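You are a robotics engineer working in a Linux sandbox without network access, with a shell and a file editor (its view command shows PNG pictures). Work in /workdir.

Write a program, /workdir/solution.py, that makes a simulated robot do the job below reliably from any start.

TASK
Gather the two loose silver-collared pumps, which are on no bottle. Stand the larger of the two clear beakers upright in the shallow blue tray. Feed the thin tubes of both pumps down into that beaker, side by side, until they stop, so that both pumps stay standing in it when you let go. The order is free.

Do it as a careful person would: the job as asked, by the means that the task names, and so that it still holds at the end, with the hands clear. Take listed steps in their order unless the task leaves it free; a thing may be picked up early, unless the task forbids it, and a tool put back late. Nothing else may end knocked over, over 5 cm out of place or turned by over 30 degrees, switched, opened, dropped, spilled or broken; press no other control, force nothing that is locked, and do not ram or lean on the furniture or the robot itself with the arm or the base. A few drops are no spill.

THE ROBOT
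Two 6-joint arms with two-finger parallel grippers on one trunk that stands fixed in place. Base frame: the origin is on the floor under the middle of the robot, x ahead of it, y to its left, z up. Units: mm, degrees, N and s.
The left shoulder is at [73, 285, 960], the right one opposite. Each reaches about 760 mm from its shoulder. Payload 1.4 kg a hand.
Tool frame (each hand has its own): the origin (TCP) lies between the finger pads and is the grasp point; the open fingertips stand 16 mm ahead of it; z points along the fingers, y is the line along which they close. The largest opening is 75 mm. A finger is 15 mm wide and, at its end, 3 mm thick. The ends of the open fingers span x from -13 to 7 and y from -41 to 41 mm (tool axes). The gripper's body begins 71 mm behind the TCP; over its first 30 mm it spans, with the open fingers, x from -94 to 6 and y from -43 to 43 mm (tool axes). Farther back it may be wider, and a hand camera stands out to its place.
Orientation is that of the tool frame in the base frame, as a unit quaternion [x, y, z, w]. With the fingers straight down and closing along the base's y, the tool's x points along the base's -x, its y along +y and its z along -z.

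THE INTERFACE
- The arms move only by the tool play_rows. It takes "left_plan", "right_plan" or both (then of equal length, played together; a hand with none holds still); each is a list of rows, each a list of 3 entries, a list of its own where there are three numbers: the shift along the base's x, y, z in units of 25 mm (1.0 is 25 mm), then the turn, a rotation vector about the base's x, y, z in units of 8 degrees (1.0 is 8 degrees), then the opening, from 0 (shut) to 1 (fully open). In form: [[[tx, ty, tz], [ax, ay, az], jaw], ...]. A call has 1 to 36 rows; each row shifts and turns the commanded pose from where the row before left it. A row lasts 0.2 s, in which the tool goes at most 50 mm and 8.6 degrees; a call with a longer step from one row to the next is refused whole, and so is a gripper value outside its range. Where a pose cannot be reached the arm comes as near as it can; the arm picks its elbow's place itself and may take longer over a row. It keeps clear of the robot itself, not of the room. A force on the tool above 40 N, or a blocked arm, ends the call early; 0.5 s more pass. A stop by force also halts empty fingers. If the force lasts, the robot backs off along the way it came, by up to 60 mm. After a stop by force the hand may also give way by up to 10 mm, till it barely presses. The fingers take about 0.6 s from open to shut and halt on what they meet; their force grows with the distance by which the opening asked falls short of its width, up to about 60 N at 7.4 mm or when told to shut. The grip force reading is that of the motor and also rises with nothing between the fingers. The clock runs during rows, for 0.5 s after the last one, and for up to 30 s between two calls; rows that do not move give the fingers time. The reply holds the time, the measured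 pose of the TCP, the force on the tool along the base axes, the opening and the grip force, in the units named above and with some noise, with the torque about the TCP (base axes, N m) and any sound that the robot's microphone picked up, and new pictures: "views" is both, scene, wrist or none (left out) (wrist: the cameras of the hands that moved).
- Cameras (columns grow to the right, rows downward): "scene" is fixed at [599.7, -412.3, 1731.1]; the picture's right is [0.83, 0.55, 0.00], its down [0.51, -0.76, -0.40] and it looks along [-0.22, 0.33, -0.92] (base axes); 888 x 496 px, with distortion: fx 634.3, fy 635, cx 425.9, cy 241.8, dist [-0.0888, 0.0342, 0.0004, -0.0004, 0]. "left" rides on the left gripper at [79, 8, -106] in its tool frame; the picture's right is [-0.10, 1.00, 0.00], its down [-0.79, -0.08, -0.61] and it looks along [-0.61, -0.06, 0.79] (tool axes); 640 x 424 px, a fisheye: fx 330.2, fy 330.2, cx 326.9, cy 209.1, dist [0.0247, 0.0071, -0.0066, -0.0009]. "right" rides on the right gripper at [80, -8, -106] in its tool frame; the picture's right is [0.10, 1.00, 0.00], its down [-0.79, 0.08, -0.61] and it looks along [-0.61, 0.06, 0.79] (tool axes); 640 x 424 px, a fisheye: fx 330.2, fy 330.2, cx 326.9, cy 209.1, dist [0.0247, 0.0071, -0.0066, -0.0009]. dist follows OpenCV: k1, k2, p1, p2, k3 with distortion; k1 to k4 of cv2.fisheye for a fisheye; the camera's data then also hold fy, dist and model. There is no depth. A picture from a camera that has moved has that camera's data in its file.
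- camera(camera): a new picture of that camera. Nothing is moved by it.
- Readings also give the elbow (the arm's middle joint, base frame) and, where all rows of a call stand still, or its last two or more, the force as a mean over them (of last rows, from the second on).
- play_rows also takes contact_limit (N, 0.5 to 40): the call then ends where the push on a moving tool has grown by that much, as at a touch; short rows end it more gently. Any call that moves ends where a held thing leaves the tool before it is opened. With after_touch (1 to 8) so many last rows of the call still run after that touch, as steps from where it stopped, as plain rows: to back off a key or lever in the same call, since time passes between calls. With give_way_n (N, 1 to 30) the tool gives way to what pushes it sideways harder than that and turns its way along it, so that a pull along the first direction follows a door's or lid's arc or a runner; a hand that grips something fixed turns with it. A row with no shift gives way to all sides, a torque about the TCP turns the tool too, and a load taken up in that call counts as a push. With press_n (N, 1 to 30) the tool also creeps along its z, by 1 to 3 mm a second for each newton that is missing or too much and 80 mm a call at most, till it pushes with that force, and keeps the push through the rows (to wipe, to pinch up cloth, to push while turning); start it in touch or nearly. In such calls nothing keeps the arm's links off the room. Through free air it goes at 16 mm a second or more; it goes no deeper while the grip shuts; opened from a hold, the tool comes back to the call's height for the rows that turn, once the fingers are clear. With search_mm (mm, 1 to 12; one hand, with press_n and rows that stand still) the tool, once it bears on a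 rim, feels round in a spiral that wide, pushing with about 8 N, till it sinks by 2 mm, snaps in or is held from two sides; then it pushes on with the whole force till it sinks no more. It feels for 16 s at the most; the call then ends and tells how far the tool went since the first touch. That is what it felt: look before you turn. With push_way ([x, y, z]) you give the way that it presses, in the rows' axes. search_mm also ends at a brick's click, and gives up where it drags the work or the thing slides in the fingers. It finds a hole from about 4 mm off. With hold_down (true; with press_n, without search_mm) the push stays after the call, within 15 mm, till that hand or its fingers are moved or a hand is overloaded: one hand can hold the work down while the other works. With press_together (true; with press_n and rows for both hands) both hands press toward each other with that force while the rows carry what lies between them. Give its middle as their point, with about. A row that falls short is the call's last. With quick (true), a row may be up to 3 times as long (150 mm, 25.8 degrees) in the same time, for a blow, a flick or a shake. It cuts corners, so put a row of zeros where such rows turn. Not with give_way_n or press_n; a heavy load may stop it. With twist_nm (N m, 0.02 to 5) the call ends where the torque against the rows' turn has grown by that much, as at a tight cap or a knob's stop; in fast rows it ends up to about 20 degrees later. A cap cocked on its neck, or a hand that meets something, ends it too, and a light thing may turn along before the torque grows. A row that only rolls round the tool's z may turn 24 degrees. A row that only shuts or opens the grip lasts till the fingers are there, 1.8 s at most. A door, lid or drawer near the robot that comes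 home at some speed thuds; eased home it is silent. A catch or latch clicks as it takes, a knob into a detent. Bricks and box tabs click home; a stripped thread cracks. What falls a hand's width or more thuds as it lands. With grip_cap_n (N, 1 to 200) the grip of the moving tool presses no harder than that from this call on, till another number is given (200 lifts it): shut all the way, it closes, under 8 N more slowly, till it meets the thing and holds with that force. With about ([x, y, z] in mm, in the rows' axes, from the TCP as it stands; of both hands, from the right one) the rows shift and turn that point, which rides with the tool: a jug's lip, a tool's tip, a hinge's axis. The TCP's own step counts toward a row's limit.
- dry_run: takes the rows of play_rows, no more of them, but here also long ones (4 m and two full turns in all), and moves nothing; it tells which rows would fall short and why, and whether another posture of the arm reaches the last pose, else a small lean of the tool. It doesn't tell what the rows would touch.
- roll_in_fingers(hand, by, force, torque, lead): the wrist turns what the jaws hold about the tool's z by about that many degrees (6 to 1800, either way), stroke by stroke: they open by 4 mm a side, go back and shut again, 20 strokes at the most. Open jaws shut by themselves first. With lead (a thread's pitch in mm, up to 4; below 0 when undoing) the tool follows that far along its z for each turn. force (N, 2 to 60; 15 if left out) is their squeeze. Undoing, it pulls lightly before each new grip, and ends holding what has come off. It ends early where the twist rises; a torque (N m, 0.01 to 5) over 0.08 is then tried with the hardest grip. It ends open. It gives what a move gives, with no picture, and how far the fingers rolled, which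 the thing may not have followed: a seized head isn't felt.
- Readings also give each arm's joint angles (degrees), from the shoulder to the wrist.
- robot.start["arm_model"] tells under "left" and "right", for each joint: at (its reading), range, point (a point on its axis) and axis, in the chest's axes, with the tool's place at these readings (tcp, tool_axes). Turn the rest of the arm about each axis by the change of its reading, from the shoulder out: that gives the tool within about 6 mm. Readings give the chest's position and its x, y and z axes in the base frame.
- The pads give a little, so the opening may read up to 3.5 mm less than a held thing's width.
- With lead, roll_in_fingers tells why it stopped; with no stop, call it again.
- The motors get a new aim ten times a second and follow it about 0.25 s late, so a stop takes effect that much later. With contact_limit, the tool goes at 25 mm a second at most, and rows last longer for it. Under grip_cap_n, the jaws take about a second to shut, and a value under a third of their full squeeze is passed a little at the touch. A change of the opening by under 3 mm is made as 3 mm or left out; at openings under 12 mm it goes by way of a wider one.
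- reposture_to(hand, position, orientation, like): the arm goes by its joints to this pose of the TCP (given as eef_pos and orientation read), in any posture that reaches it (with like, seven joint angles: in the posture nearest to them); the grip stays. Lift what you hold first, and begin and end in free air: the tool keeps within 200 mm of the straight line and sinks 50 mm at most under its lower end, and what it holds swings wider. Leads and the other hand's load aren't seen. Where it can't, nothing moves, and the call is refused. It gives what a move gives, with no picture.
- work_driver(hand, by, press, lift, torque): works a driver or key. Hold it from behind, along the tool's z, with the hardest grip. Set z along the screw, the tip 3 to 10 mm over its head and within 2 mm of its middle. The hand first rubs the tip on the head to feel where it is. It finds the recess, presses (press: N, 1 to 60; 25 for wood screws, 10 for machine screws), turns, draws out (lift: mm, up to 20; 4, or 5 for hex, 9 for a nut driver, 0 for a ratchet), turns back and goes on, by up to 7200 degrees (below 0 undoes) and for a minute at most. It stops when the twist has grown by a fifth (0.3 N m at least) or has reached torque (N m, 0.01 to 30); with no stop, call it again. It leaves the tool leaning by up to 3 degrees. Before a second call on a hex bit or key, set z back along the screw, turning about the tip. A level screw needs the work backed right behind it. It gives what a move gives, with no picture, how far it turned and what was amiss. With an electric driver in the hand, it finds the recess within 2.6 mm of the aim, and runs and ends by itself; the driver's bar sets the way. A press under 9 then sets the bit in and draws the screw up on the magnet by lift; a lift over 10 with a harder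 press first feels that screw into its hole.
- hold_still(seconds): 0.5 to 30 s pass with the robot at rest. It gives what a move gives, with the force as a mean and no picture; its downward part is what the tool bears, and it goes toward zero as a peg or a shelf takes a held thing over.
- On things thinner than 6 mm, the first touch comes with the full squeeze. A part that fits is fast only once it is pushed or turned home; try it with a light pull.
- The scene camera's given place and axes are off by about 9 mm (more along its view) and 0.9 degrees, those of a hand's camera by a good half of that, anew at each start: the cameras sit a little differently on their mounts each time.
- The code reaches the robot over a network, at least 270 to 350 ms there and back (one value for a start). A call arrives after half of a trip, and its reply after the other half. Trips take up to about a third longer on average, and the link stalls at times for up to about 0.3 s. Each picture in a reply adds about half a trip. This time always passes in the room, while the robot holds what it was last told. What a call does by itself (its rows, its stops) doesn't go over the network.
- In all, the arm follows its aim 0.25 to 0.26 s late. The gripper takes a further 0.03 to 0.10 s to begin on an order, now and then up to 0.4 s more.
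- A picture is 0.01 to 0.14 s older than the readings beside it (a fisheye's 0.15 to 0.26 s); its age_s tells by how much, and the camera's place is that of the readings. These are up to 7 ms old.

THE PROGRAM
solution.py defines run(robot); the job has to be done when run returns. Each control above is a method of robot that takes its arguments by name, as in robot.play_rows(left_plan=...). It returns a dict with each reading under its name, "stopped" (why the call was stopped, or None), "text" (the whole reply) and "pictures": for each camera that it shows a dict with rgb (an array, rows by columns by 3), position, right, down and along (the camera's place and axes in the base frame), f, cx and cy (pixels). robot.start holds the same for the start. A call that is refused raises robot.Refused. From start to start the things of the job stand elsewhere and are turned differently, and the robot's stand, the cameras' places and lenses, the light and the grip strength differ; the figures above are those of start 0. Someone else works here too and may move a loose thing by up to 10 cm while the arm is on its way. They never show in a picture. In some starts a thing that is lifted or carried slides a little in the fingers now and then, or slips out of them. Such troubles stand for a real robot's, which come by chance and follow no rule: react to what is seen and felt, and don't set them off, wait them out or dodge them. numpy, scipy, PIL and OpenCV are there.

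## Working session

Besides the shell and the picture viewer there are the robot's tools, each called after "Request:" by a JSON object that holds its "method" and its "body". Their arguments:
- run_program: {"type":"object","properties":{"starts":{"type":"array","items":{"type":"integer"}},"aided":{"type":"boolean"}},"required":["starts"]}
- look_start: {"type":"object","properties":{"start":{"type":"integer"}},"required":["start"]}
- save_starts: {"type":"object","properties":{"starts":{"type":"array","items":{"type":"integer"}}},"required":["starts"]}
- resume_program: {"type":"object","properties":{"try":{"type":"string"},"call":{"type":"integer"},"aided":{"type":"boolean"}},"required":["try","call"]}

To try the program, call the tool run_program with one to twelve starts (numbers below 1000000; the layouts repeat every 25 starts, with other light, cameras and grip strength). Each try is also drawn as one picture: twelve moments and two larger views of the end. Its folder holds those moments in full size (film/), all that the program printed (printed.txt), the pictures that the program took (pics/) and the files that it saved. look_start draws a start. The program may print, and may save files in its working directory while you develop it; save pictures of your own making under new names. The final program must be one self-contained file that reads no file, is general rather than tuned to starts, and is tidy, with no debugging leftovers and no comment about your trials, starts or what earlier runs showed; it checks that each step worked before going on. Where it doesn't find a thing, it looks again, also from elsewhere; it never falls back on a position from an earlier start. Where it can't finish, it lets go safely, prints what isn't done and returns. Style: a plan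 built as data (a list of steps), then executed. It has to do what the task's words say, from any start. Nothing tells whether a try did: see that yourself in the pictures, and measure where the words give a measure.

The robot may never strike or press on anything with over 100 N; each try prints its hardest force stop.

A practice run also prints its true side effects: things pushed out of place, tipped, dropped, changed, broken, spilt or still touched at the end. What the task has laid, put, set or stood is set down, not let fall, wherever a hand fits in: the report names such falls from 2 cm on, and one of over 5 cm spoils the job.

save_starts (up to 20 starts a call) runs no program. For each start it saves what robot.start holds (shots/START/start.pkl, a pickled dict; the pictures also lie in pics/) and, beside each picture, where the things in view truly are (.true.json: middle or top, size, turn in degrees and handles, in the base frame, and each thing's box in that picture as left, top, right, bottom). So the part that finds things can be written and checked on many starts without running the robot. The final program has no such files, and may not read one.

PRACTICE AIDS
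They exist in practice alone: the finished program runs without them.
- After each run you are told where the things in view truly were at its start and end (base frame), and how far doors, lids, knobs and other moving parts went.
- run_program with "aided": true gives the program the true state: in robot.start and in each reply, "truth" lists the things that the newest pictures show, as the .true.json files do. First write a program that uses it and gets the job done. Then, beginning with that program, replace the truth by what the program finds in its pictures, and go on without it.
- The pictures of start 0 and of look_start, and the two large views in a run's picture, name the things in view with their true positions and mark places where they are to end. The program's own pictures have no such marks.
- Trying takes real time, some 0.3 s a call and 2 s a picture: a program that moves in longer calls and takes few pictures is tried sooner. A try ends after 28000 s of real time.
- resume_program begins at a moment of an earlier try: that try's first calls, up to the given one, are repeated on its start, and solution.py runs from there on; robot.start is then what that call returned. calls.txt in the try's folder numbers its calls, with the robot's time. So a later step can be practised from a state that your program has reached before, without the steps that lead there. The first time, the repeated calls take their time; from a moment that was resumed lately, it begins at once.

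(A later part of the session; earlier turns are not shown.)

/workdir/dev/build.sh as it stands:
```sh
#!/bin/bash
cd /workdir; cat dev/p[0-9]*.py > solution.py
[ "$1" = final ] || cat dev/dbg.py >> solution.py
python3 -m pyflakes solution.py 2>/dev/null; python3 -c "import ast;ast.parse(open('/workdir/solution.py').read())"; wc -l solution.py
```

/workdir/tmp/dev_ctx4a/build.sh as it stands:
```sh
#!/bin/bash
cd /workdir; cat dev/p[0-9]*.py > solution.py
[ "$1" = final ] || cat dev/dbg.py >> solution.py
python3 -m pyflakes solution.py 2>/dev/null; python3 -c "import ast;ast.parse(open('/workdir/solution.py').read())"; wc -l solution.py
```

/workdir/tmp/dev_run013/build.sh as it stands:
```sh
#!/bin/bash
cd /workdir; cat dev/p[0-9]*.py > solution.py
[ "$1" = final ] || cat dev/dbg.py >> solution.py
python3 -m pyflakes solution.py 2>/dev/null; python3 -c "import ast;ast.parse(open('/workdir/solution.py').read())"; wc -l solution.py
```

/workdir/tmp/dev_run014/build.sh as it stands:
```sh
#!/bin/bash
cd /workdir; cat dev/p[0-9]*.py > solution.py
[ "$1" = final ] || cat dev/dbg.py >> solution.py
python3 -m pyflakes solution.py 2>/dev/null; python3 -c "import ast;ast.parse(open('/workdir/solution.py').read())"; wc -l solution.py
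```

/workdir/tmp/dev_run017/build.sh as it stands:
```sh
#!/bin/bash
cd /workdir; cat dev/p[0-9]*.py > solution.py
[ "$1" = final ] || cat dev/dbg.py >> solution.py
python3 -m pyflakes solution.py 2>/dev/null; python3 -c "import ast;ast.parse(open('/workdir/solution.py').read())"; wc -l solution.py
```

```bash
cd /workdir; cat dev/p4_job.py
```

```text
# ---------------------------------------------------------------- what is known of the table

SURE = 0.68  # a beaker that scores less is sought from elsewhere too


class Bench:
    """The two arms, and the tray, the beaker and the pumps as last seen."""

    def __init__(self, robot):
        self.robot = robot
        self.arms = [Arm(robot, name) for name in ("left", "right")]
        self.tray = self.beaker = None
        self.lying, self.standing = [], []

    def other(self, arm):
        return next(one for one in self.arms if one is not arm)

    def park(self):
        for arm in sorted(self.arms, key=lambda arm: arm.pose.at[2]):
            arm.park()

    def outlooks(self):
        """The scene camera's view and then, for as long as more are asked for, the hands' views."""
        view = View(self.robot.camera(camera="scene")["pictures"]["scene"])
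        self.tray = find_tray(view)
        if self.tray:
            fix = register(view, self.tray, self.tray.centre, np.repeat([12.0, 0.5], 3))
            yield view if fix is None else shifted(view, self.tray.centre, fix)
        for arm in self.arms:
            arm.opening = FULL_OPENING
            for y, yaw in ((0, 0), (200, 0), (260, -40)):
                arm.travel(Pose(np.array([340.0, y * arm.side, 1040.0]), tool_axes(yaw * arm.side, 0)))
                view = arm.look(self.tray)
                self.tray = self.tray or find_tray(view)
                if self.tray:
                    yield view
            arm.park()

    def watch(self, arm):
        """Views of the beaker from a hand at two places; they also place the beaker anew."""
        yaw = -arm.side * np.arange(25, 96, 10.0)
        poses = Pose(self.beaker.foot + 260 * UP - 195 * heading(yaw), tool_axes(yaw, 28 + 0 * yaw))
        other = hand_points(self.other(arm).pose, FULL_OPENING)
        apart = size(hand_points(poses, FULL_OPENING)[:, :, None] - other).min(axis=(1, 2))
        fit = np.flatnonzero((arm.solve(poses)[1] > Arm.MARGIN) & (apart > 55))
        if len(fit) < 2:
            raise Setback(f"the {arm.name} hand finds no place to watch from")
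        arm.opening = FULL_OPENING
        views = []
        for k in sorted(fit[[0, -1]], key=lambda k: size(poses.at[k] - arm.pose.at)):
            arm.travel(pick(poses, k))
            views.append(arm.look(self.tray, needs_tray=self.beaker_in_tray()))
        expected, self.beaker = self.beaker, None
        self.beaker = refit_beaker(self.tray, views, expected, 25)
        return views

    def beaker_in_tray(self):
        return bool(self.tray and self.beaker) and tray_gap(self.tray, self.beaker.foot) < -BEAKER_R

    def survey(self):
        """Find all things anew; a beaker that stood in the tray is sought there first."""
        self.park()
        for arm in self.arms:
            if not arm.calibrated:
                arm.calibrate()
        self.beaker, certainty = (self.beaker, 1) if self.beaker_in_tray() else (None, 0.5)
        self.lying, self.standing, close, watchers = [], [], [], list(self.arms)
        for view in self.outlooks():
            if certainty < SURE:
                self.beaker, certainty = best_of([(self.beaker, certainty), find_beaker(view, self.tray)])
            if certainty >= SURE and self.beaker_in_tray() and watchers:
                watchers.sort(key=lambda arm: arm.side * self.beaker.foot[1])
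                self.park()
                close = self.watch(watchers.pop())
                self.standing = max(find_standing_pumps(close, self.beaker), self.standing, key=len)
                self.park()
            for pump in self.standing:
                hide_pump([view], pump, around_head=16)
            self.lying += find_loose_pumps(view, self.tray, close)
            self.lying = distinct(self.lying)[:2 - len(self.standing)]
            if certainty >= SURE and len(self.lying + self.standing) == 2:
                break
        self.park()
        if self.tray is None:
            raise Setback("the tray is not in sight")

    def room(self, points, but=None):
        """How far each set of points keeps from the table and its things, except one."""
        z = points[..., 2]
        rim = np.maximum(np.abs(tray_gap(self.tray, points) + 3) - 3, 0)
        gaps = [z - ground(self.tray, points) + 12, np.hypot(rim, np.maximum(z - TRAY_RIM_Z, 0))]
        if self.beaker and self.beaker is not but:
            off = points - self.beaker.foot
            out, over = size(off[..., :2]) - BEAKER_R, off[..., 2] - BEAKER_H
            wall = np.where(over > -10, np.abs(out), out) - 1
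            gaps.append(np.hypot(np.maximum(wall, 0), np.maximum(over, 0)))
        for pump in self.lying + self.standing:
            if pump is not but:
                gaps.append(pump_gap(pump, points))
        return np.min(gaps, axis=(0, -1))


# ---------------------------------------------------------------- taking and setting down

Grip = namedtuple("Grip", "opening force widths release")
WALL = Grip(opening=40, force=15, widths=(SHUT, 12), release=30)
COLLAR = Grip(opening=48, force=20, widths=(21, 28.5), release=37)
CARRY = 45  # how high things are carried over the table


def merit(arm, poses, room):
    """How good poses are by their reach and their room; minus infinity where one is lacking."""
    margin = arm.solve(poses)[1]
    value = 0.5 * np.minimum(margin, 16) + np.minimum(room, 12)
    for at, axes in arm.failures:
        value = value - 8 * ((size(poses.at - at) < 25) & (size(turn_of(poses.axes @ axes.T)) < 8))
    return np.where((margin > Arm.MARGIN) & (room > 0.5), value, -np.inf)


def choose(arms, merits, what):
    """The arm and the index with the best of `merits(arm)`."""
    values = np.array([merits(arm) for arm in arms])
    if values.max(initial=-np.inf) == -np.inf:
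        raise Setback(f"there is no way to {what}")
    which, index = np.unravel_index(values.argmax(), values.shape)
    return arms[which], index


def take(bench, arm, thing, pose_for, refit, grip):
    """Come down on a thing in stages, looking at each, then grip it and lift it."""
    arm.opening = FULL_OPENING
    arm.travel(backed(pose_for(thing), 110))
    thing = refit([arm.look(bench.tray)], thing, 20)
    arm.opening = grip.opening
    arm.slide(raised(pose_for(thing), 35), within=4)
    thing = refit([arm.look(bench.tray)], thing, 8)
    arm.slide(raised(pose_for(thing), 15), within=4)
    arm.slide(pose_for(thing), within=3, tries=2)
    refit([arm.look(None)], thing, 7)
    if size((arm.pose.at - pose_for(thing).at) / [8, 8, 14]) > 1:
        arm.failures.append(pose_for(thing))
        raise Setback("the hand met something on its way down")
    arm.grip(0, grip.force)
    if not grip.widths[0] < arm.width < grip.widths[1]:
        arm.failures.append(pose_for(thing))
        raise Setback(f"the fingers shut to {arm.width} mm")
    arm.held, arm.source = relative(arm.pose, thing), (thing, arm.pose.axes)
    arm.slide(raised(arm.pose, CARRY), within=5, speed=12)


def check_load(bench, arm, needs_tray=False):
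    """Look where the hand is, and whether a beaker has slid in its fingers."""
    view = arm.look(bench.tray, needs_tray)
    if isinstance(arm.held, Beaker):
        beaker, score = fit_held_beaker(view, carried(arm.pose, arm.held))
        if score > 0.6:
            arm.held = relative(arm.pose, beaker)


def loaded_points(arm, poses):
    """Points on a hand and on the underside of what it holds, at each of some poses."""
    load = carried(poses, arm.held)
    points = foot_ring(load.foot) if isinstance(load, Beaker) else pump_points(load)[0]
    return np.concatenate([hand_points(poses, arm.width), points], axis=-2)


def carry(bench, arm, goal):
    """Travel with the held thing no higher than the things on the way ask for."""
    itself = bench.beaker if isinstance(arm.held, Beaker) else None
    for height in np.arange(arm.pose.at[2], 1060, 12):
        points = loaded_points(arm, arm.corrected(arm.links.chain(arm.swing(goal, height))[0]))
        if points[..., 2].min() > TABLE_Z + 25 and bench.room(points, but=itself).min() > 14:
            break
    arm.travel(goal, height)


def set_down(bench, arm, thing, axes, needs_tray=False):
    """Carry the held thing level to where it is to be, lower it till it bears and let go."""
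    def goal(height):
        return raised(placing(arm.held, thing, axes), height)

    carry(bench, arm, goal(CARRY))
    for height in (12, -1):
        check_load(bench, arm, needs_tray)
        arm.slide(goal(height), within=2.5, tries=2)
    let_go(arm)
    arm.slide(raised(arm.pose, 50), within=15, speed=12)


def let_go(arm):
    grip = WALL if isinstance(arm.held, Beaker) else COLLAR
    arm.held = None
    arm.grip(grip.release)


# ---------------------------------------------------------------- moving the beaker

def pinches(foot, side, yaw, pitch):
    """Poses that take the wall of an upright beaker, which stands to one side of the hand."""
    axes = tool_axes(yaw, pitch)
    wall = foot + (BEAKER_H - 10) * UP - np.asarray(side)[..., None] * (BEAKER_R - 1) * axes[..., 1]
    return Pose(wall - axes @ [-3, 0, 4], axes)


def spot_in_tray(bench):
    """The free place for the beaker that is nearest to the tray's middle."""
    x, y = grid(np.arange(-60, 61, 10), np.arange(-40, 41, 10))
    feet = bench.tray.centre + np.c_[x, y, 0 * x] @ turn(UP * bench.tray.yaw).T
    room = bench.room(foot_ring(feet + COLLAR_R * UP), but=bench.beaker)
    return feet[np.argmax(np.minimum(room, 20) - 0.02 * np.hypot(x, y))]


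def stand_beaker(bench):
    """Pinch the beaker's wall, carry it over the tray's rim and set it down in the tray."""
    if bench.beaker is None:
        raise Setback("the large beaker is not in sight")
    side, yaw, pitch, swing = grid([-1, 1], np.arange(-60, 61, 15), [10, 20, 30], [-30, 0, 30])
    spot = spot_in_tray(bench)

    def merits(arm):
        ends = [pinches(bench.beaker.foot, side, yaw, pitch), pinches(spot, side, yaw + swing, pitch)]
        rooms = [bench.room(hand_points(end, WALL.opening), but=bench.beaker) for end in ends]
        each = [merit(arm, raised(end, up), room) for end, room in zip(ends, rooms) for up in (0, CARRY)]
        aside = np.abs(bearing(bench.tray.centre - bench.beaker.foot) / 3 - yaw)
        away = size(bench.beaker.foot - arm.links.points[0])
        return np.min(each, axis=0) - 0.05 * pitch - 0.02 * (np.abs(swing) + aside + away)

    arm, k = choose(bench.arms, merits, "take the beaker")
    take(bench, arm, bench.beaker, lambda beaker: pinches(beaker.foot, side[k], yaw[k], pitch[k]),
         partial(refit_beaker, bench.tray), WALL)
    check_load(bench, arm)
    arm.slide(raised(placing(arm.held, *arm.source), CARRY), within=5)
    set_down(bench, arm, Beaker(spot, UP), tool_axes(yaw[k] + swing[k], pitch[k]), needs_tray=True)


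# ---------------------------------------------------------------- moving the pumps

Feed = namedtuple("Feed", "yaw lean tip")  # of the hand, of the pump, and from the beaker's foot
ENTRY = 135  # the tube's height over the beaker's floor before it is fed in
TILTS = (-20, -10, 0, 10, 20)  # of a grip for feeding; the lower, the higher the hand over the beaker


def collar_grips(pump, flip, tilt):
    """Poses that take a loose pump's collar; with `flip` 180 its tube is on the camera's side."""
    slope = np.degrees(np.arcsin(pump.way[..., 2]))
    axes = tool_axes(bearing(pump.way) + flip, tilt + slope * np.cos(np.radians(flip)))
    over_rim = pump.collar[..., 2:] - TRAY_FLOOR_Z - BEAKER_H  # the fingertips must stay above it too
    shy = np.where(over_rim > 0, np.clip(19 - over_rim, 4, 13.5), 3.5 + 0.07 * np.abs(tilt)[..., None])
    return backed(Pose(pump.collar, axes), shy)


def grip_merits(bench, arm, pump, flip, tilt, but):
    poses = collar_grips(pump, flip, tilt)
    shutting = [hand_points(poses, opening) for opening in np.linspace(2 * COLLAR_R, COLLAR.opening, 4)]
    each = [merit(arm, poses, np.minimum(bench.room(np.concatenate(shutting, -2), but),
                                         bench.room(wrist_points(poses), but) - WRIST_BALL_R))]
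    for stage in (raised(poses, CARRY), backed(poses, 90)):
        each.append(merit(arm, stage, bench.room(hand_points(stage, COLLAR.opening), but)))
    return np.min(each, axis=0) - 0.15 * np.abs(tilt)


def take_pump(bench, arm, pump, flip, tilt):
    take(bench, arm, pump, lambda seen: collar_grips(seen, flip, tilt), refit_pump, COLLAR)
    bench.lying = [one for one in bench.lying if one is not pump]


def feeds_for(arm):
    """The ways in which an arm may feed a tube in, and how good each is in itself."""
    yaw, lean, aside = grid(-arm.side * np.arange(0, 91, 15), [14, 19, 24], [-12, -6, 0, 6, 12])
    tips = aside[:, None] * heading(yaw + 90) - np.sqrt(23 ** 2 - aside[:, None] ** 2) * heading(yaw)
    values = 0.15 * (lean - np.abs(aside)) - 0.04 * np.abs(yaw + 70 * arm.side)
    clear = lean + np.abs(aside) <= 30  # of the rim, which would lever the tip off the floor
    return pick(Feed(yaw, lean, tips + BEAKER_FLOOR * UP), clear), values[clear]


def feed_poses(held, beaker, feed, height):
    """Poses that hold a pump, leaning away from the hand, with its tip at a height in the beaker."""
    axes = tool_axes(feed.yaw, 90 - feed.lean)
    inward = 18 * min(height / BEAKER_H, 1) * heading(feed.yaw)
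    return placing((tube_tip(held), unit(tube_tip(held) - held.collar)),
                   (beaker.foot + feed.tip + height * UP + inward, axes[..., 0]), axes)


def feed_merits(bench, arm, held):
    """How good an arm's feeds are; at a pinch, a standing pump may be brushed aside."""
    feeds, values = feeds_for(arm)
    each = []
    for height in (0, 25, 60, ENTRY):
        poses = feed_poses(held, bench.beaker, feeds, height)
        hand = np.hstack([hand_points(poses, opening) for opening in (0, COLLAR.release)])
        room = bench.room(hand, but=bench.beaker)
        points, radii = pump_points(carried(poses, held))
        slack = np.where(radii > 4, 4, 13)  # tubes may touch
        for pump in bench.standing:
            room = np.minimum(room, (pump_gap(pump, points) - radii + slack).min(axis=-1))
        each.append(merit(arm, poses, np.maximum(room, 1)) + np.minimum(room - 1, 0))
    return np.min(each, axis=0) + values


def feed_pump(bench, arm):
    """Feed the held pump's tube down to the beaker's floor, watched from the side, and let go."""
    def goal(height):
        return feed_poses(arm.held, bench.beaker, feed, height)

    def measure(spread):
        views = bench.watch(bench.other(arm))
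        for pump in bench.standing:
            hide_pump(views, fit_held_pump(views, pump, 6)[0])
        arm.rest()
        pump, score = fit_held_pump(views, carried(arm.pose, arm.held), spread)
        if score < 0.3:
            raise Setback("the held pump does not show")
        arm.held = relative(arm.pose, pump)

    _, k = choose([arm], lambda one: feed_merits(bench, one, arm.held), "feed the tube in")
    feed = pick(feeds_for(arm)[0], k)
    beside = Pose(goal(45).at - 150 * heading(-80 * arm.side), goal(45).axes)
    if merit(arm, beside, bench.room(hand_points(beside, 30)) - 20) > 0:
        carry(bench, arm, beside)
    carry(bench, arm, goal(ENTRY + 15))
    measure(24)
    arm.slide(goal(ENTRY - 20), within=3)
    arm.slide(goal(35), within=3)
    measure(16)
    for _ in range(3):
        arm.slide(goal(12), within=5, tries=1)
        arm.slide(goal(0), within=4, speed=6, tries=2)
        measure(12)
        short = arm.pose.at[2] - goal(0).at[2]
        if short < 6:
            break
    if short > 15:
        arm.failures.append(goal(0))
        raise Setback("the tube does not go down to the beaker's floor")
    let_go(arm)
    arm.slide(backed(arm.pose, 70), within=15, speed=12)


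def grip_and_feed_merits(bench, arm, pump, but):
    """How good each tilt is for taking a flat lying pump, or each of many, and feeding it in."""
    model = Pump(np.zeros(3), heading(0), np.zeros(3))
    return np.array([grip_merits(bench, arm, pump, 180, tilt, but)
                     + feed_merits(bench, arm, relative(collar_grips(model, 180, tilt), model)).max()
                     for tilt in TILTS])


def handy_places(bench, pump):
    """Free places beside the tray from which a hand can feed a pump in, and how good each is."""
    x, y, way = grid([-30, 0, 30], [-260, -220, -180, 180, 220, 260], np.arange(0, 360, 15))
    collars = np.c_[bench.tray.centre[:2] + np.c_[x, y], np.full_like(x, TABLE_Z + COLLAR_R)]
    laid = Pump(collars, heading(way), 0 * collars)
    points = pump_points(laid)[0]
    on_table = np.abs(points[..., 0] - bench.tray.centre[0]).max(axis=1) < 90
    free = np.minimum(bench.room(points, but=pump), 25)
    later = np.max([grip_and_feed_merits(bench, arm, laid, pump) for arm in bench.arms], axis=(0, 1))
    good = on_table & (free > 18) & (later > -np.inf)
    return pick(laid, good), (later + free - 0.01 * size(collars - pump.collar))[good]


def turn_pump(bench, pump):
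    """Lay a pump, which no hand can take with the tube on its camera's side, where one can."""
    places, values = handy_places(bench, pump)
    flip, tilt = grid([0, 180], [-45, -30, -15, 0, 15, 30, 45])
    grip, place = (part.astype(int) for part in grid(range(len(flip)), range(len(values))))

    def merits(arm):
        here = grip_merits(bench, arm, pump, flip, tilt, pump)
        there = grip_merits(bench, arm, pick(places, place), flip[grip], tilt[grip], pump)
        return here[grip] + np.minimum(there, 14) + values[place]

    arm, k = choose(bench.arms, merits, "turn the pump round")
    laid, how = pick(places, place[k]), (flip[grip[k]], tilt[grip[k]])
    take_pump(bench, arm, pump, *how)
    arm.source = laid, collar_grips(laid, *how).axes
    set_down(bench, arm, *arm.source)


def stand_pump(bench):
    """Take a loose pump and stand it in the beaker; if none lies right for that, turn one."""
    if not bench.lying:
        raise Setback("no loose pump is in sight")
    flat = [pump for pump in bench.lying if not is_propped(pump)]

    def merits(arm):
        return np.ravel([grip_and_feed_merits(bench, arm, pump, pump) for pump in flat])

    try:
        arm, k = choose(bench.arms, merits, "take a pump")
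    except Setback:
        turn_pump(bench, bench.lying[0])
    else:
        which, tilt = divmod(k, len(TILTS))
        take_pump(bench, arm, flat[which], 180, TILTS[tilt])
        feed_pump(bench, arm)


# ---------------------------------------------------------------- the plan

Step = namedtuple("Step", "name act done")
PLAN = [
    Step("stand the large beaker in the tray", stand_beaker, Bench.beaker_in_tray),
    Step("stand the first pump in the beaker", stand_pump, lambda bench: len(bench.standing) >= 1),
    Step("stand the second pump in the beaker", stand_pump, lambda bench: len(bench.standing) >= 2),
]
ATTEMPTS = 14


def put_back(bench, arm):
    """Set the held thing down where it came from or, failing that, right below the hand."""
    try:
        set_down(bench, arm, *arm.source)
    except Setback as setback:
        print("Setback:", setback)
    if arm.held:
        drop = loaded_points(arm, arm.pose)[:, 2].min() - TRAY_FLOOR_Z
        arm.play(np.tile([-drop / 30 * UP, np.zeros(3)], (30, 1, 1)), contact_limit=10)
        let_go(arm)


def free_hands(bench):
    """Put back what a hand holds, open both hands and park them."""
    for arm in sorted(bench.arms, key=lambda arm: arm.held is not None):
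        if arm.held:
            put_back(bench, arm)
        elif arm.opening == 0:
            arm.grip(np.clip(arm.width + 12, 30, FULL_OPENING))
        arm.park()


def run(robot):
    bench = Bench(robot)
    undone = PLAN
    for attempts_left in range(ATTEMPTS, -1, -1):
        try:
            free_hands(bench)
            bench.survey()
            undone = [step for step in PLAN if not step.done(bench)]
            if not undone or not attempts_left:
                break
            undone[0].act(bench)
        except Setback as setback:
            print("Setback:", setback)
    print("Not done: " + "; ".join(step.name for step in undone) if undone else "The job is done.")
```

```bash
cd /workdir; cat dev/dbg.py; ls runs; cat tmp/lg.py; cat tmp/t48.py tmp/t45.py
```

```text
# ======== debugging harness (not part of the final program)
import pickle as _pk, time as _tm, traceback as _tb
np.set_printoptions(precision=1, suppress=True, linewidth=200)
import builtins as _b
_F=open('dbg.txt','w')
def print(*a):
    _b.print(*a,file=_F,flush=True)
    if not str(a[0]).startswith(('  #','CHOOSE')): _b.print(*a)
_LOG=[]; _S={'truth':[],'n':0,'tt':None,'t':0}
class _Spy:
    def __init__(s,r): s._r=r; s.start=r.start; s.Refused=r.Refused; s._see(r.start)
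    def _see(s,rep):
        _S['t']=rep.get('clock',_S['t'])
        if rep.get('truth'):
            _S['truth']=rep['truth']
            for t in rep['truth']:
                if t['name']=='pump tray' and 'centre' in t: _S['tt']=t
        if rep.get('pictures'): _S['pic']=rep['pictures']
        if rep.get('stopped'): print('  #%d STOP'%_S['n'],str(rep['stopped'])[:150])
        for k in rep:
            if 'sound' in k or 'heard' in k: print('  #%d'%_S['n'],k,rep[k])
        return rep
    def __getattr__(s,n):
        def f(**k):
            _S['n']+=1
            return s._see(getattr(s._r,n)(**k))
        return f
def _true(name):
    b=_S.get('bench'); tt=_S['tt']
    if not tt or not b or b.tray is None: return []
    Rz=turn(UP*((b.tray.yaw-tt['yaw']+90)%180-90)); c=np.array([*tt['centre'][:2],TRAY_FLOOR_Z])
    w=lambda p:Rz@(np.array(p)-c)+b.tray.centre
    T=[t for t in _S['truth'] if 'centre' in t]
    if name=='beaker': return [(w(t['centre']),t['tilt']) for t in T if t['name']=='large beaker']
    out=[]
    for t in T:
        if 'spare pump head' in t['name']:
            a=Rz@unit(np.array(t['axis'])); out.append(Pump(w(t['centre'])+25.5*a,a,np.zeros(3)))
    return out
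def _err(x):
    if isinstance(x,Beaker):
        T=_true('beaker'); return 'foot %s'%x.foot+(' err %s tilt %.0f/%s'%(x.foot+44*x.axis-T[0][0],np.degrees(np.arccos(min(1,x.axis[2]))),T[0][1]) if T else '')
    T=_true('pump'); o='collar %s brg %.0f el %.0f bow %.0f'%(x.collar,bearing(x.way),np.degrees(np.arcsin(x.way[2])),size(x.bow))
    if T:
        t=min(T,key=lambda t:size(t.collar-x.collar)); o+=' err %s way %s'%(x.collar-t.collar,113*(x.way-t.way))
    return o
_pics={}
_vi=View.__init__
def _vinit(s,p):
    _vi(s,p); s.n=_S['n']; _pics[s.n,'scene' if not s.fisheye else 'hand',len(_pics)]=p; s.key=len(_pics)-1
View.__init__=_vinit
def _lite(a):
    if isinstance(a,View): return ('view',a.key,a.origin,a.axes,np.packbits(a.open>0.5))
    if isinstance(a,list): return [_lite(x) for x in a]
    if isinstance(a,tuple) and hasattr(a,'_fields'): return (type(a).__name__,*a)
    if isinstance(a,tuple): return [_lite(x) for x in a]
    return a
_depth=[0]
def _wrap(name,show):
    f=globals()[name]
    def g(*a,**k):
        _depth[0]+=1; t=_tm.time()
        try: r=f(*a,**k)
        finally: _depth[0]-=1
        if not _depth[0]:
            _LOG.append(dict(f=name,n=_S['n'],a=_lite(list(a)),r=_lite(r),tb=_true('beaker'),tp=_lite(_true('pump'))))
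            s=show(r,a)
            if s: print('  #%d t%.0f %s %s (%.1fs)'%(_S['n'],_S['t'],name,s,_tm.time()-t))
        return r
    globals()[name]=g
for _n in ('fit_beaker','fit_held_beaker','fit_loose_pump','fit_propped_pump','fit_held_pump','fit_standing_pump'):
    _wrap(_n,lambda r,a:'%.2f %s'%(r[1],_err(r[0])))
_wrap('find_loose_pumps',lambda r,a:' | '.join(map(_err,r)) or 'none')
_wrap('register',lambda r,a:(str(r) if r is None or size(r[:3])>12 else ''))
_bi=Bench.__init__
def _binit(s,r): _bi(s,r); _S['bench']=s
Bench.__init__=_binit
_sl=Arm.slide
def _slide(s,goal,within=1.5,*a,**k):
    n=_S['n']; r=_sl(s,goal,within,*a,**k)
    if k.get('tries') in(2,3) and within<5: print('  #%d slide %s calls %d miss %s w %.1f'%(_S['n'],s.name,_S['n']-n,s.pose.at-goal.at,s.width))
    return r
Arm.slide=_slide
_MOV=[]
_pl=Arm.play
def _play(s,rows,**k):
    p0,q0,l0=s.reading,s.joints,s.lag; r=_pl(s,rows,**k)
    _MOV.append(dict(n=_S['n'],h=s.name,rows=np.array(rows),p0=tuple(p0),p1=tuple(s.reading),q0=q0,q1=s.joints,lag=l0,F=r[s.name+'_ft_force'],w=s.width,gf=r[s.name+'_grip_force'],stop=r['stopped'],text=r['text'] if r['stopped'] or len(r['text'])>900 else '',held=s.held is not None,err=tuple(s.error)))
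    return r
Arm.play=_play
_ch=choose
def choose(arms,merits,what):
    t=_tm.time(); a,k=_ch(arms,merits,what); import sys; L=sys._getframe(1).f_locals
    if what.startswith('feed'):
        f=pick(feeds_for(a)[0],k); print('CHOOSE',what,a.name,"{'yaw': %d, 'lean': %d} out %.0f aside %.0f merit %.1f"%(f.yaw,f.lean,f.yaw,f.tip@heading(f.yaw+90),merits(a)[k]),'%.1fs'%(_tm.time()-t)); return a,k
    print('CHOOSE',what,a.name,{n:round(float(L[n][k])) for n in('side','yaw','pitch','tilt_','swing','lean','aside','x','y','way','which','opening') if n in L and np.ndim(L[n])==1},(L['flip'][L['grip'][k]],L['tilt'][L['grip'][k]],pick(L['places'],L['place'][k])[:2]) if 'grip' in L else TILTS[k%5] if 'flat' in L else '','%.1fs'%(_tm.time()-t))
    return a,k
_run=run
def run(robot):
    try:
        spy=_Spy(robot)
        if len(spy.start.get('pictures') or {})<3:
            print('resumed; keys',list(spy.start))
            rep=spy.play_rows(left_plan=[[[0,0,0],[0,0,0],1.0]],right_plan=[[[0,0,0],[0,0,0],1.0]],views='both')
            spy.start={**spy.start,**rep}
        _run(spy)
    except Exception: print(_tb.format_exc())
    finally:
        print('calls',_S['n'],'pics',len(_pics),'clock',_S['t'])
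        P=[{**p,'rgb':cv2.imencode('.png',np.asarray(p['rgb']))[1],'n':k[0]} for k,p in _pics.items()]
        _pk.dump((P,_LOG,_MOV,{k:v for k,v in robot.start.items() if k!='pictures'}),open('log.pkl','wb'))

_ca=carry
def carry(b,a,g):
    t=_tm.time(); tr=a.travel
    def f(goal,h): print('  #%d carry from %.0f at %.0f to %.0f (%.1fs)'%(_S['n'],a.pose.at[2],h,goal.at[2],_tm.time()-t)); tr(goal,h)
    a.travel=f
    try: _ca(b,a,g)
    finally: del a.travel
003_start0
004_start0
005_start0
006_start0
007_start1
007_start2
008_start3
008_start4
008_start5
009_start10
009_start11
009_start6
009_start7
009_start8
009_start9
010_start12
010_start13
010_start14
011_start12
011_start13
011_start14
011_start15
011_start16
011_start17
012_start18
012_start19
012_start20
012_start21
012_start22
012_start23
012_start24
012_start6
013_start19
013_start22
013_start25
013_start26
013_start27
013_start28
014_start6
015_start6
016_start6
017_start40
017_start41
017_start42
017_start43
017_start44
017_start45
018_start19
018_start45
018_start6
019_start19
019_start45
019_start6
# helpers to replay logged fits:  exec(open('tmp/lg.py').read())
import pickle,glob,sys,time,os
exec(''.join(open(f).read() for f in sorted(glob.glob('/workdir/dev/p[0-9]*.py'))))
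np.set_printoptions(precision=1,suppress=True,linewidth=200)
class Run:
    def __init__(s,d):
        d=glob.glob('/workdir/runs/%03d_*'%d)[0] if isinstance(d,int) else d
        s.d=d; s.P,s.L=pickle.load(open(d+'/log.pkl','rb'))[:2]
    def rgb(s,k): return cv2.imdecode(s.P[k]['rgb'],1)
    def un(s,a):
        if isinstance(a,tuple) and isinstance(a[0],str):
            if a[0]=='view':
                v=View({**s.P[a[1]],'rgb':s.rgb(a[1])}).posed(a[2],a[3]); v.open=np.unpackbits(a[4])[:v.open.size].reshape(v.open.shape).astype(np.float32); v.rgb=s.rgb(a[1]); v.n=s.P[a[1]]['n']; return v
            return globals()[a[0]](*a[1:])
        if isinstance(a,list): return [s.un(x) for x in a]
        return a
    def calls(s,f,n=None):
        for e in s.L:
            if e['f']==f and (n is None or e['n'] in n): yield e,s.un(e['a']),s.un(e['r'])
def draw(v,things=(),tray=None,sc=1,crop=None,gain=1.3):
    im=cv2.resize(np.clip(v.rgb[...,::-1]*gain,0,255).astype(np.uint8),None,fx=sc,fy=sc,interpolation=cv2.INTER_CUBIC)
    def dots(P,c):
        for p in v.project(P):
            if np.isfinite(p).all() and abs(p).max()<3000: cv2.circle(im,tuple(np.round((p+.5)*sc-.5).astype(int).tolist()),1,c,-1)
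    for c in cv2.findContours((v.open<.5).astype(np.uint8),cv2.RETR_LIST,cv2.CHAIN_APPROX_NONE)[0]: cv2.polylines(im,[(c*sc).astype(np.int32)],True,(255,0,255),1)
    for t in things:
        if isinstance(t,Beaker):
            S=toward(UP,t.axis); ring=35*heading(np.arange(0,360,15.))@S.T
            dots(t.foot+4*t.axis+ring*31/35,(0,255,0)); dots(t.foot+88*t.axis+ring,(0,255,0))
        else: dots(tube_points(t,[-34,-10,0,10,30,50,70,90,113]),(0,0,255))
    if tray:
        c=np.array([[1,1,0],[-1,1,0],[-1,-1,0],[1,-1,0]])*[*TRAY_HALF,0]@turn(UP*tray.yaw).T+[*tray.centre[:2],TRAY_RIM_Z]
        dots((c+np.linspace(.06,.94,12)[:,None,None]*(np.roll(c,-1,0)-c)).reshape(-1,3),(0,255,255))
    if crop is not None:
        p=((v.project(crop[0])+.5)*sc).astype(int); im=cv2.getRectSubPix(im,(crop[1],crop[2]),(float(p[0]),float(p[1])))
    cv2.putText(im,str(getattr(v,'n','')),(4,16),0,.55,(0,255,255),1)
    return im
def mont(ims,cols,out='/workdir/tmp/m.png',sc=1):
    H=max(i.shape[0] for i in ims);W=max(i.shape[1] for i in ims)
    ims=[cv2.copyMakeBorder(i,0,H-i.shape[0],0,W-i.shape[1],0) for i in ims]
    while len(ims)%cols: ims.append(ims[0]*0)
    m=np.vstack([np.hstack(ims[k:k+cols]) for k in range(0,len(ims),cols)])
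    cv2.imwrite(out,cv2.resize(m,None,fx=sc,fy=sc,interpolation=cv2.INTER_AREA))
exec(open('tmp/lg.py').read())
import re
class Rb: pass
for d in sorted(glob.glob('runs/'+sys.argv[1]+'_*')):
    R=Run(d); txt=open(d+'/dbg.txt').read()
    ch=re.findall(r"CHOOSE feed the tube in (\w+) \{'yaw': (-?\d+), 'lean': (\d+)",txt)
    B=[(e['n'],e['r'][0][1]) for e in R.L if e['f']=='fit_beaker' and e['a'][3][0]==25]
    S=[(e['n'],R.un(e['r'][0])) for e in R.L if e['f']=='fit_standing_pump' and e['r'][1]>.45]
    if len(S)<3: continue
    n1=S[0][0]; n2=S[-3][0]
    at=lambda n:[b for m,b in B if m==n][0]
    p1=S[-3][1]
    print(d[5:],'beaker',B[0][1][:2].round(),ch,'lean1 brg %.0f'%bearing(p1.collar-at(n2)),'moved1 %.0f moved2 %.0f'%(size(at(n1)-B[0][1]),size(B[-1][1]-at(n2))),'final',[round(bearing(p.collar-B[-1][1])) for _,p in S[-2:]])
exec(open('tmp/lg.py').read())
import collections
S=collections.defaultdict(list)
for d in sorted(glob.glob('runs/'+sys.argv[1]+'_*')):
    R=Run(d)
    for e in R.L:
        if e['f']=='fit_loose_pump': S['pump%s'%e['a'][2]].append((round(float(e['r'][1]),2),d[5:],e['n']))
        if e['f']=='fit_beaker' and len(e['a'][3])==2 and e['a'][3][0]==e['a'][3][1]: S['beaker%s'%e['a'][3][0]].append((round(float(e['r'][1]),2),d[5:],e['n']))
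        if e['f']=='fit_held_pump': S['held%s'%e['a'][2]].append((round(float(e['r'][1]),2),d[5:],e['n']))
for k,v in S.items():
    v.sort(); print(k,len(v),'med',v[len(v)//2][0],' '.join('%.2f(%s#%d)'%(a,b.replace('_start','/'),c) for a,b,c in v[:7]))
```

```bash
cd /workdir; dev/build.sh
```

```text
1438 solution.py
```

Request:
{"method": "run_program", "body": {"starts": [46,47,48,49,52,56]}}

```text
start 46: the program ran to its end; ended at 531 s after 159 calls; force stops 0; side effects: none; picture: runs/020_start46/film.png
truly, at the start (base frame, mm): large beaker middle [504.0, -239.0, 824.0], turned -93.0 degrees; pump tray top [430.0, 27.0, 784.0], turned 177.0 degrees; spare treatment pump middle [418.0, -150.0, 793.0], turned -90.0 degrees; beaker top [504.0, -239.0, 784.0], turned -93.0 degrees; spare treatment pump middle [353.0, 160.0, 793.0], turned 90.0 degrees; first spare pump head middle [345.0, -150.0, 793.0], slid to -0.0 (shut 0.0, open 5.0); pump tray middle [430.0, 27.0, 791.0], turned 177.0 degrees; second spare pump head middle [425.0, 160.0, 793.0], slid to -0.0 (shut 0.0, open 5.0); round bottle middle [617.0, 111.0, 799.0], turned 2.0 degrees; round bottle middle [658.0, -34.0, 799.0], turned 103.0 degrees; round bottle middle [655.0, 111.0, 799.0], turned 2.0 degrees; drip tray middle [675.0, -395.0, 791.0], turned -90.0 degrees
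truly, at the end (base frame, mm): large beaker middle [436.0, 32.0, 828.0], turned -89.0 degrees; pump tray top [430.0, 27.0, 784.0], turned 177.0 degrees; spare treatment pump middle [437.0, 40.0, 845.0], turned 105.0 degrees; beaker top [436.0, 32.0, 788.0], turned -89.0 degrees; spare treatment pump middle [445.0, 32.0, 846.0], turned -80.0 degrees; first spare pump head middle [446.0, 82.0, 903.0], slid to -0.0 (shut 0.0, open 5.0); overcap middle [603.0, 435.0, 914.0], turned -78.0 degrees; clear square bottle pump head middle [603.0, 435.0, 916.0], slid to -0.0 (shut 0.0, open 5.0); short treatment pump middle [603.0, 435.0, 848.0], turned -78.0 degrees; square bottle middle [603.0, 435.0, 838.0], turned -78.0 degrees
truly, parts that move: first spare pump head slides from 0 (shut) to 5 (open) mm: -0 at the start, -0 to -0 on the way, -0 at the end; second spare pump head slides from 0 (shut) to 5 (open) mm: -0 at the start, -0 to -0 on the way, -0 at the end; clear square bottle pump head slides from 0 (shut) to 5 (open) mm: -0 at the start, -0 to -0 on the way, -0 at the end; clear lotion sample bottle pump head slides from 0 (shut) to 5 (open) mm: -0 at the start, -0 to -0 on the way, -0 at the end; clear round bottle pump head slides from 0 (shut) to 5 (open) mm: -0 at the start, -0 to -0 on the way, -0 at the end
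Setback: the beaker is not where it was
The job is done.
calls 159 pics 49 clock 531.0

start 47: the program ran to its end; ended at 485 s after 156 calls; force stops 0; side effects: none; picture: runs/020_start47/film.png
truly, at the start (base frame, mm): large beaker middle [535.0, -181.0, 824.0], turned 166.0 degrees; pump tray top [477.0, 80.0, 784.0], turned 2.0 degrees; spare treatment pump middle [468.0, -100.0, 793.0], turned -90.0 degrees; beaker top [535.0, -181.0, 784.0], turned 166.0 degrees; spare treatment pump middle [403.0, 210.0, 793.0], turned 90.0 degrees; second spare pump head middle [475.0, 210.0, 793.0], slid to -0.0 (shut 0.0, open 5.0); pump tray middle [477.0, 80.0, 791.0], turned 2.0 degrees; first spare pump head middle [395.0, -100.0, 793.0], slid to -0.0 (shut 0.0, open 5.0); round bottle middle [667.0, 161.0, 799.0], turned 2.0 degrees; stirring paddle middle [635.0, -610.0, 784.0], turned -87.0 degrees
truly, at the end (base frame, mm): large beaker middle [483.0, 85.0, 828.0], turned 165.0 degrees; pump tray top [477.0, 80.0, 784.0], turned 2.0 degrees; spare treatment pump middle [487.0, 92.0, 844.0], turned 76.0 degrees; beaker top [483.0, 85.0, 788.0], turned 165.0 degrees; spare treatment pump middle [482.0, 83.0, 846.0], turned -62.0 degrees; first spare pump head middle [507.0, 130.0, 903.0], slid to -0.0 (shut 0.0, open 5.0); overcap middle [653.0, 485.0, 914.0], turned -78.0 degrees; clear square bottle pump head middle [653.0, 485.0, 916.0], slid to -0.0 (shut 0.0, open 5.0); short treatment pump middle [653.0, 485.0, 848.0], turned -78.0 degrees
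truly, parts that move: second spare pump head slides from 0 (shut) to 5 (open) mm: -0 at the start, -0 to -0 on the way, -0 at the end; first spare pump head slides from 0 (shut) to 5 (open) mm: -0 at the start, -0 to -0 on the way, -0 at the end; clear square bottle pump head slides from 0 (shut) to 5 (open) mm: -0 at the start, -0 to -0 on the way, -0 at the end; clear lotion sample bottle pump head slides from 0 (shut) to 5 (open) mm: -0 at the start, -0 to -0 on the way, -0 at the end; clear round bottle pump head slides from 0 (shut) to 5 (open) mm: -0 at the start, -0 to -0 on the way, -0 at the end
The job is done.
calls 156 pics 46 clock 485.2

start 48: the program ran to its end; ended at 502 s after 155 calls; force stops 0; side effects: none; picture: runs/020_start48/film.png
truly, at the start (base frame, mm): large beaker middle [466.0, -216.0, 824.0], turned 97.0 degrees; pump tray top [430.0, 60.0, 784.0], turned 0.0 degrees; spare treatment pump middle [418.0, -100.0, 793.0], turned -90.0 degrees; beaker top [466.0, -216.0, 784.0], turned 97.0 degrees; spare treatment pump middle [353.0, 210.0, 793.0], turned 90.0 degrees; pump tray middle [430.0, 60.0, 791.0], turned 0.0 degrees; first spare pump head middle [345.0, -100.0, 793.0], slid to -0.0 (shut 0.0, open 5.0); second spare pump head middle [425.0, 210.0, 793.0], slid to -0.0 (shut 0.0, open 5.0); round bottle middle [617.0, 161.0, 799.0], turned 2.0 degrees; stirring paddle middle [585.0, -610.0, 784.0], turned -87.0 degrees; round bottle middle [658.0, 16.0, 799.0], turned 103.0 degrees; round bottle middle [655.0, 161.0, 799.0], turned 2.0 degrees
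truly, at the end (base frame, mm): large beaker middle [435.0, 60.0, 828.0], turned 96.0 degrees; pump tray top [430.0, 60.0, 784.0], turned 0.0 degrees; spare treatment pump middle [432.0, 62.0, 846.0], turned 101.0 degrees; beaker top [435.0, 60.0, 788.0], turned 96.0 degrees; spare treatment pump middle [440.0, 57.0, 846.0], turned -63.0 degrees; first spare pump head middle [434.0, 98.0, 909.0], slid to -0.0 (shut 0.0, open 5.0); overcap middle [603.0, 485.0, 914.0], turned -78.0 degrees; clear square bottle pump head middle [603.0, 485.0, 916.0], slid to -0.0 (shut 0.0, open 5.0); short treatment pump middle [603.0, 485.0, 848.0], turned -78.0 degrees; square bottle middle [603.0, 485.0, 838.0], turned -78.0 degrees; second spare pump head middle [448.0, 23.0, 910.0], slid to -0.0 (shut 0.0, open 5.0); pump tray middle [430.0, 60.0, 791.0], turned 0.0 degrees
truly, parts that move: first spare pump head slides from 0 (shut) to 5 (open) mm: -0 at the start, -0 to -0 on the way, -0 at the end; second spare pump head slides from 0 (shut) to 5 (open) mm: -0 at the start, -0 to -0 on the way, -0 at the end; clear square bottle pump head slides from 0 (shut) to 5 (open) mm: -0 at the start, -0 to -0 on the way, -0 at the end; clear lotion sample bottle pump head slides from 0 (shut) to 5 (open) mm: -0 at the start, -0 to -0 on the way, -0 at the end; clear round bottle pump head slides from 0 (shut) to 5 (open) mm: -0 at the start, -0 to -0 on the way, -0 at the end
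Setback: the beaker is not where it was
The job is done.
calls 155 pics 49 clock 501.5

start 49: the program ran to its end; ended at 498 s after 155 calls; force stops 0; side effects: none; picture: runs/020_start49/film.png
truly, at the start (base frame, mm): large beaker middle [587.0, -288.0, 824.0], turned 148.0 degrees; pump tray top [551.0, -43.0, 784.0], turned -2.0 degrees; spare treatment pump middle [518.0, -200.0, 793.0], turned -90.0 degrees; beaker top [587.0, -288.0, 784.0], turned 148.0 degrees; spare treatment pump middle [453.0, 110.0, 793.0], turned 90.0 degrees; second spare pump head middle [525.0, 110.0, 793.0], slid to -0.0 (shut 0.0, open 5.0); pump tray middle [551.0, -43.0, 791.0], turned -2.0 degrees; first spare pump head middle [445.0, -200.0, 793.0], slid to -0.0 (shut 0.0, open 5.0)
truly, at the end (base frame, mm): large beaker middle [557.0, -42.0, 828.0], turned 144.0 degrees; pump tray top [551.0, -43.0, 784.0], turned -2.0 degrees; spare treatment pump middle [556.0, -40.0, 846.0], turned 85.0 degrees; beaker top [557.0, -42.0, 788.0], turned 144.0 degrees; spare treatment pump middle [559.0, -50.0, 846.0], turned -48.0 degrees
truly, parts that move: second spare pump head slides from 0 (shut) to 5 (open) mm: -0 at the start, -0 to -0 on the way, -0 at the end; first spare pump head slides from 0 (shut) to 5 (open) mm: -0 at the start, -0 to -0 on the way, -0 at the end; clear lotion sample bottle pump head slides from 0 (shut) to 5 (open) mm: -0 at the start, -0 to -0 on the way, -0 at the end; clear round bottle pump head slides from 0 (shut) to 5 (open) mm: -0 at the start, -0 to -0 on the way, -0 at the end; clear square bottle pump head slides from 0 (shut) to 5 (open) mm: -0 at the start, -0 to -0 on the way, -0 at the end
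The job is done.
calls 155 pics 46 clock 497.9

start 52: the program ran to its end; ended at 511 s after 157 calls; force stops 0; side effects: none; picture: runs/020_start52/film.png
truly, at the start (base frame, mm): large beaker middle [549.0, -243.0, 824.0], turned 0.0 degrees; pump tray top [530.0, 10.0, 784.0], turned 0.0 degrees; spare treatment pump middle [518.0, -150.0, 793.0], turned -90.0 degrees; beaker top [549.0, -243.0, 784.0], turned 0.0 degrees; spare treatment pump middle [453.0, 160.0, 793.0], turned 90.0 degrees; second spare pump head middle [525.0, 160.0, 793.0], slid to -0.0 (shut 0.0, open 5.0); pump tray middle [530.0, 10.0, 791.0], turned 0.0 degrees; first spare pump head middle [445.0, -150.0, 793.0], slid to -0.0 (shut 0.0, open 5.0); round bottle middle [717.0, 111.0, 799.0], turned 2.0 degrees
truly, at the end (base frame, mm): large beaker middle [535.0, 11.0, 828.0], turned -4.0 degrees; pump tray top [530.0, 10.0, 784.0], turned 0.0 degrees; spare treatment pump middle [531.0, 13.0, 846.0], turned 103.0 degrees; beaker top [535.0, 11.0, 788.0], turned -4.0 degrees; spare treatment pump middle [537.0, 3.0, 845.0], turned -41.0 degrees
truly, parts that move: second spare pump head slides from 0 (shut) to 5 (open) mm: -0 at the start, -0 to -0 on the way, -0 at the end; first spare pump head slides from 0 (shut) to 5 (open) mm: -0 at the start, -0 to -0 on the way, -0 at the end; clear lotion sample bottle pump head slides from 0 (shut) to 5 (open) mm: -0 at the start, -0 to -0 on the way, -0 at the end; clear round bottle pump head slides from 0 (shut) to 5 (open) mm: -0 at the start, -0 to -0 on the way, -0 at the end; clear square bottle pump head slides from 0 (shut) to 5 (open) mm: -0 at the start, -0 to -0 on the way, -0 at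 the end
The job is done.
calls 157 pics 46 clock 511.3

start 56: the program ran to its end; ended at 501 s after 155 calls; force stops 0; side effects: none; picture: runs/020_start56/film.png
truly, at the start (base frame, mm): large beaker middle [507.0, -234.0, 824.0], turned -13.0 degrees; pump tray top [461.0, -7.0, 784.0], turned -177.0 degrees; spare treatment pump middle [468.0, -150.0, 793.0], turned -90.0 degrees; beaker top [507.0, -234.0, 784.0], turned -13.0 degrees; spare treatment pump middle [403.0, 160.0, 793.0], turned 90.0 degrees; pump tray middle [461.0, -7.0, 791.0], turned -177.0 degrees; first spare pump head middle [395.0, -150.0, 793.0], slid to -0.0 (shut 0.0, open 5.0); second spare pump head middle [475.0, 160.0, 793.0], slid to -0.0 (shut 0.0, open 5.0); round bottle middle [667.0, 111.0, 799.0], turned 2.0 degrees
truly, at the end (base frame, mm): large beaker middle [468.0, -7.0, 828.0], turned -12.0 degrees; pump tray top [461.0, -7.0, 784.0], turned -177.0 degrees; spare treatment pump middle [465.0, -1.0, 846.0], turned 88.0 degrees; beaker top [468.0, -7.0, 788.0], turned -12.0 degrees; spare treatment pump middle [473.0, -8.0, 846.0], turned -59.0 degrees; second spare pump head middle [480.0, -43.0, 909.0], slid to -0.0 (shut 0.0, open 5.0)
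truly, parts that move: first spare pump head slides from 0 (shut) to 5 (open) mm: -0 at the start, -0 to -0 on the way, -0 at the end; second spare pump head slides from 0 (shut) to 5 (open) mm: -0 at the start, -0 to -0 on the way, -0 at the end; clear square bottle pump head slides from 0 (shut) to 5 (open) mm: -0 at the start, -0 to -0 on the way, -0 at the end; clear lotion sample bottle pump head slides from 0 (shut) to 5 (open) mm: -0 at the start, -0 to -0 on the way, -0 at the end; clear round bottle pump head slides from 0 (shut) to 5 (open) mm: -0 at the start, -0 to -0 on the way, -0 at the end
The job is done.
calls 155 pics 46 clock 500.6
```

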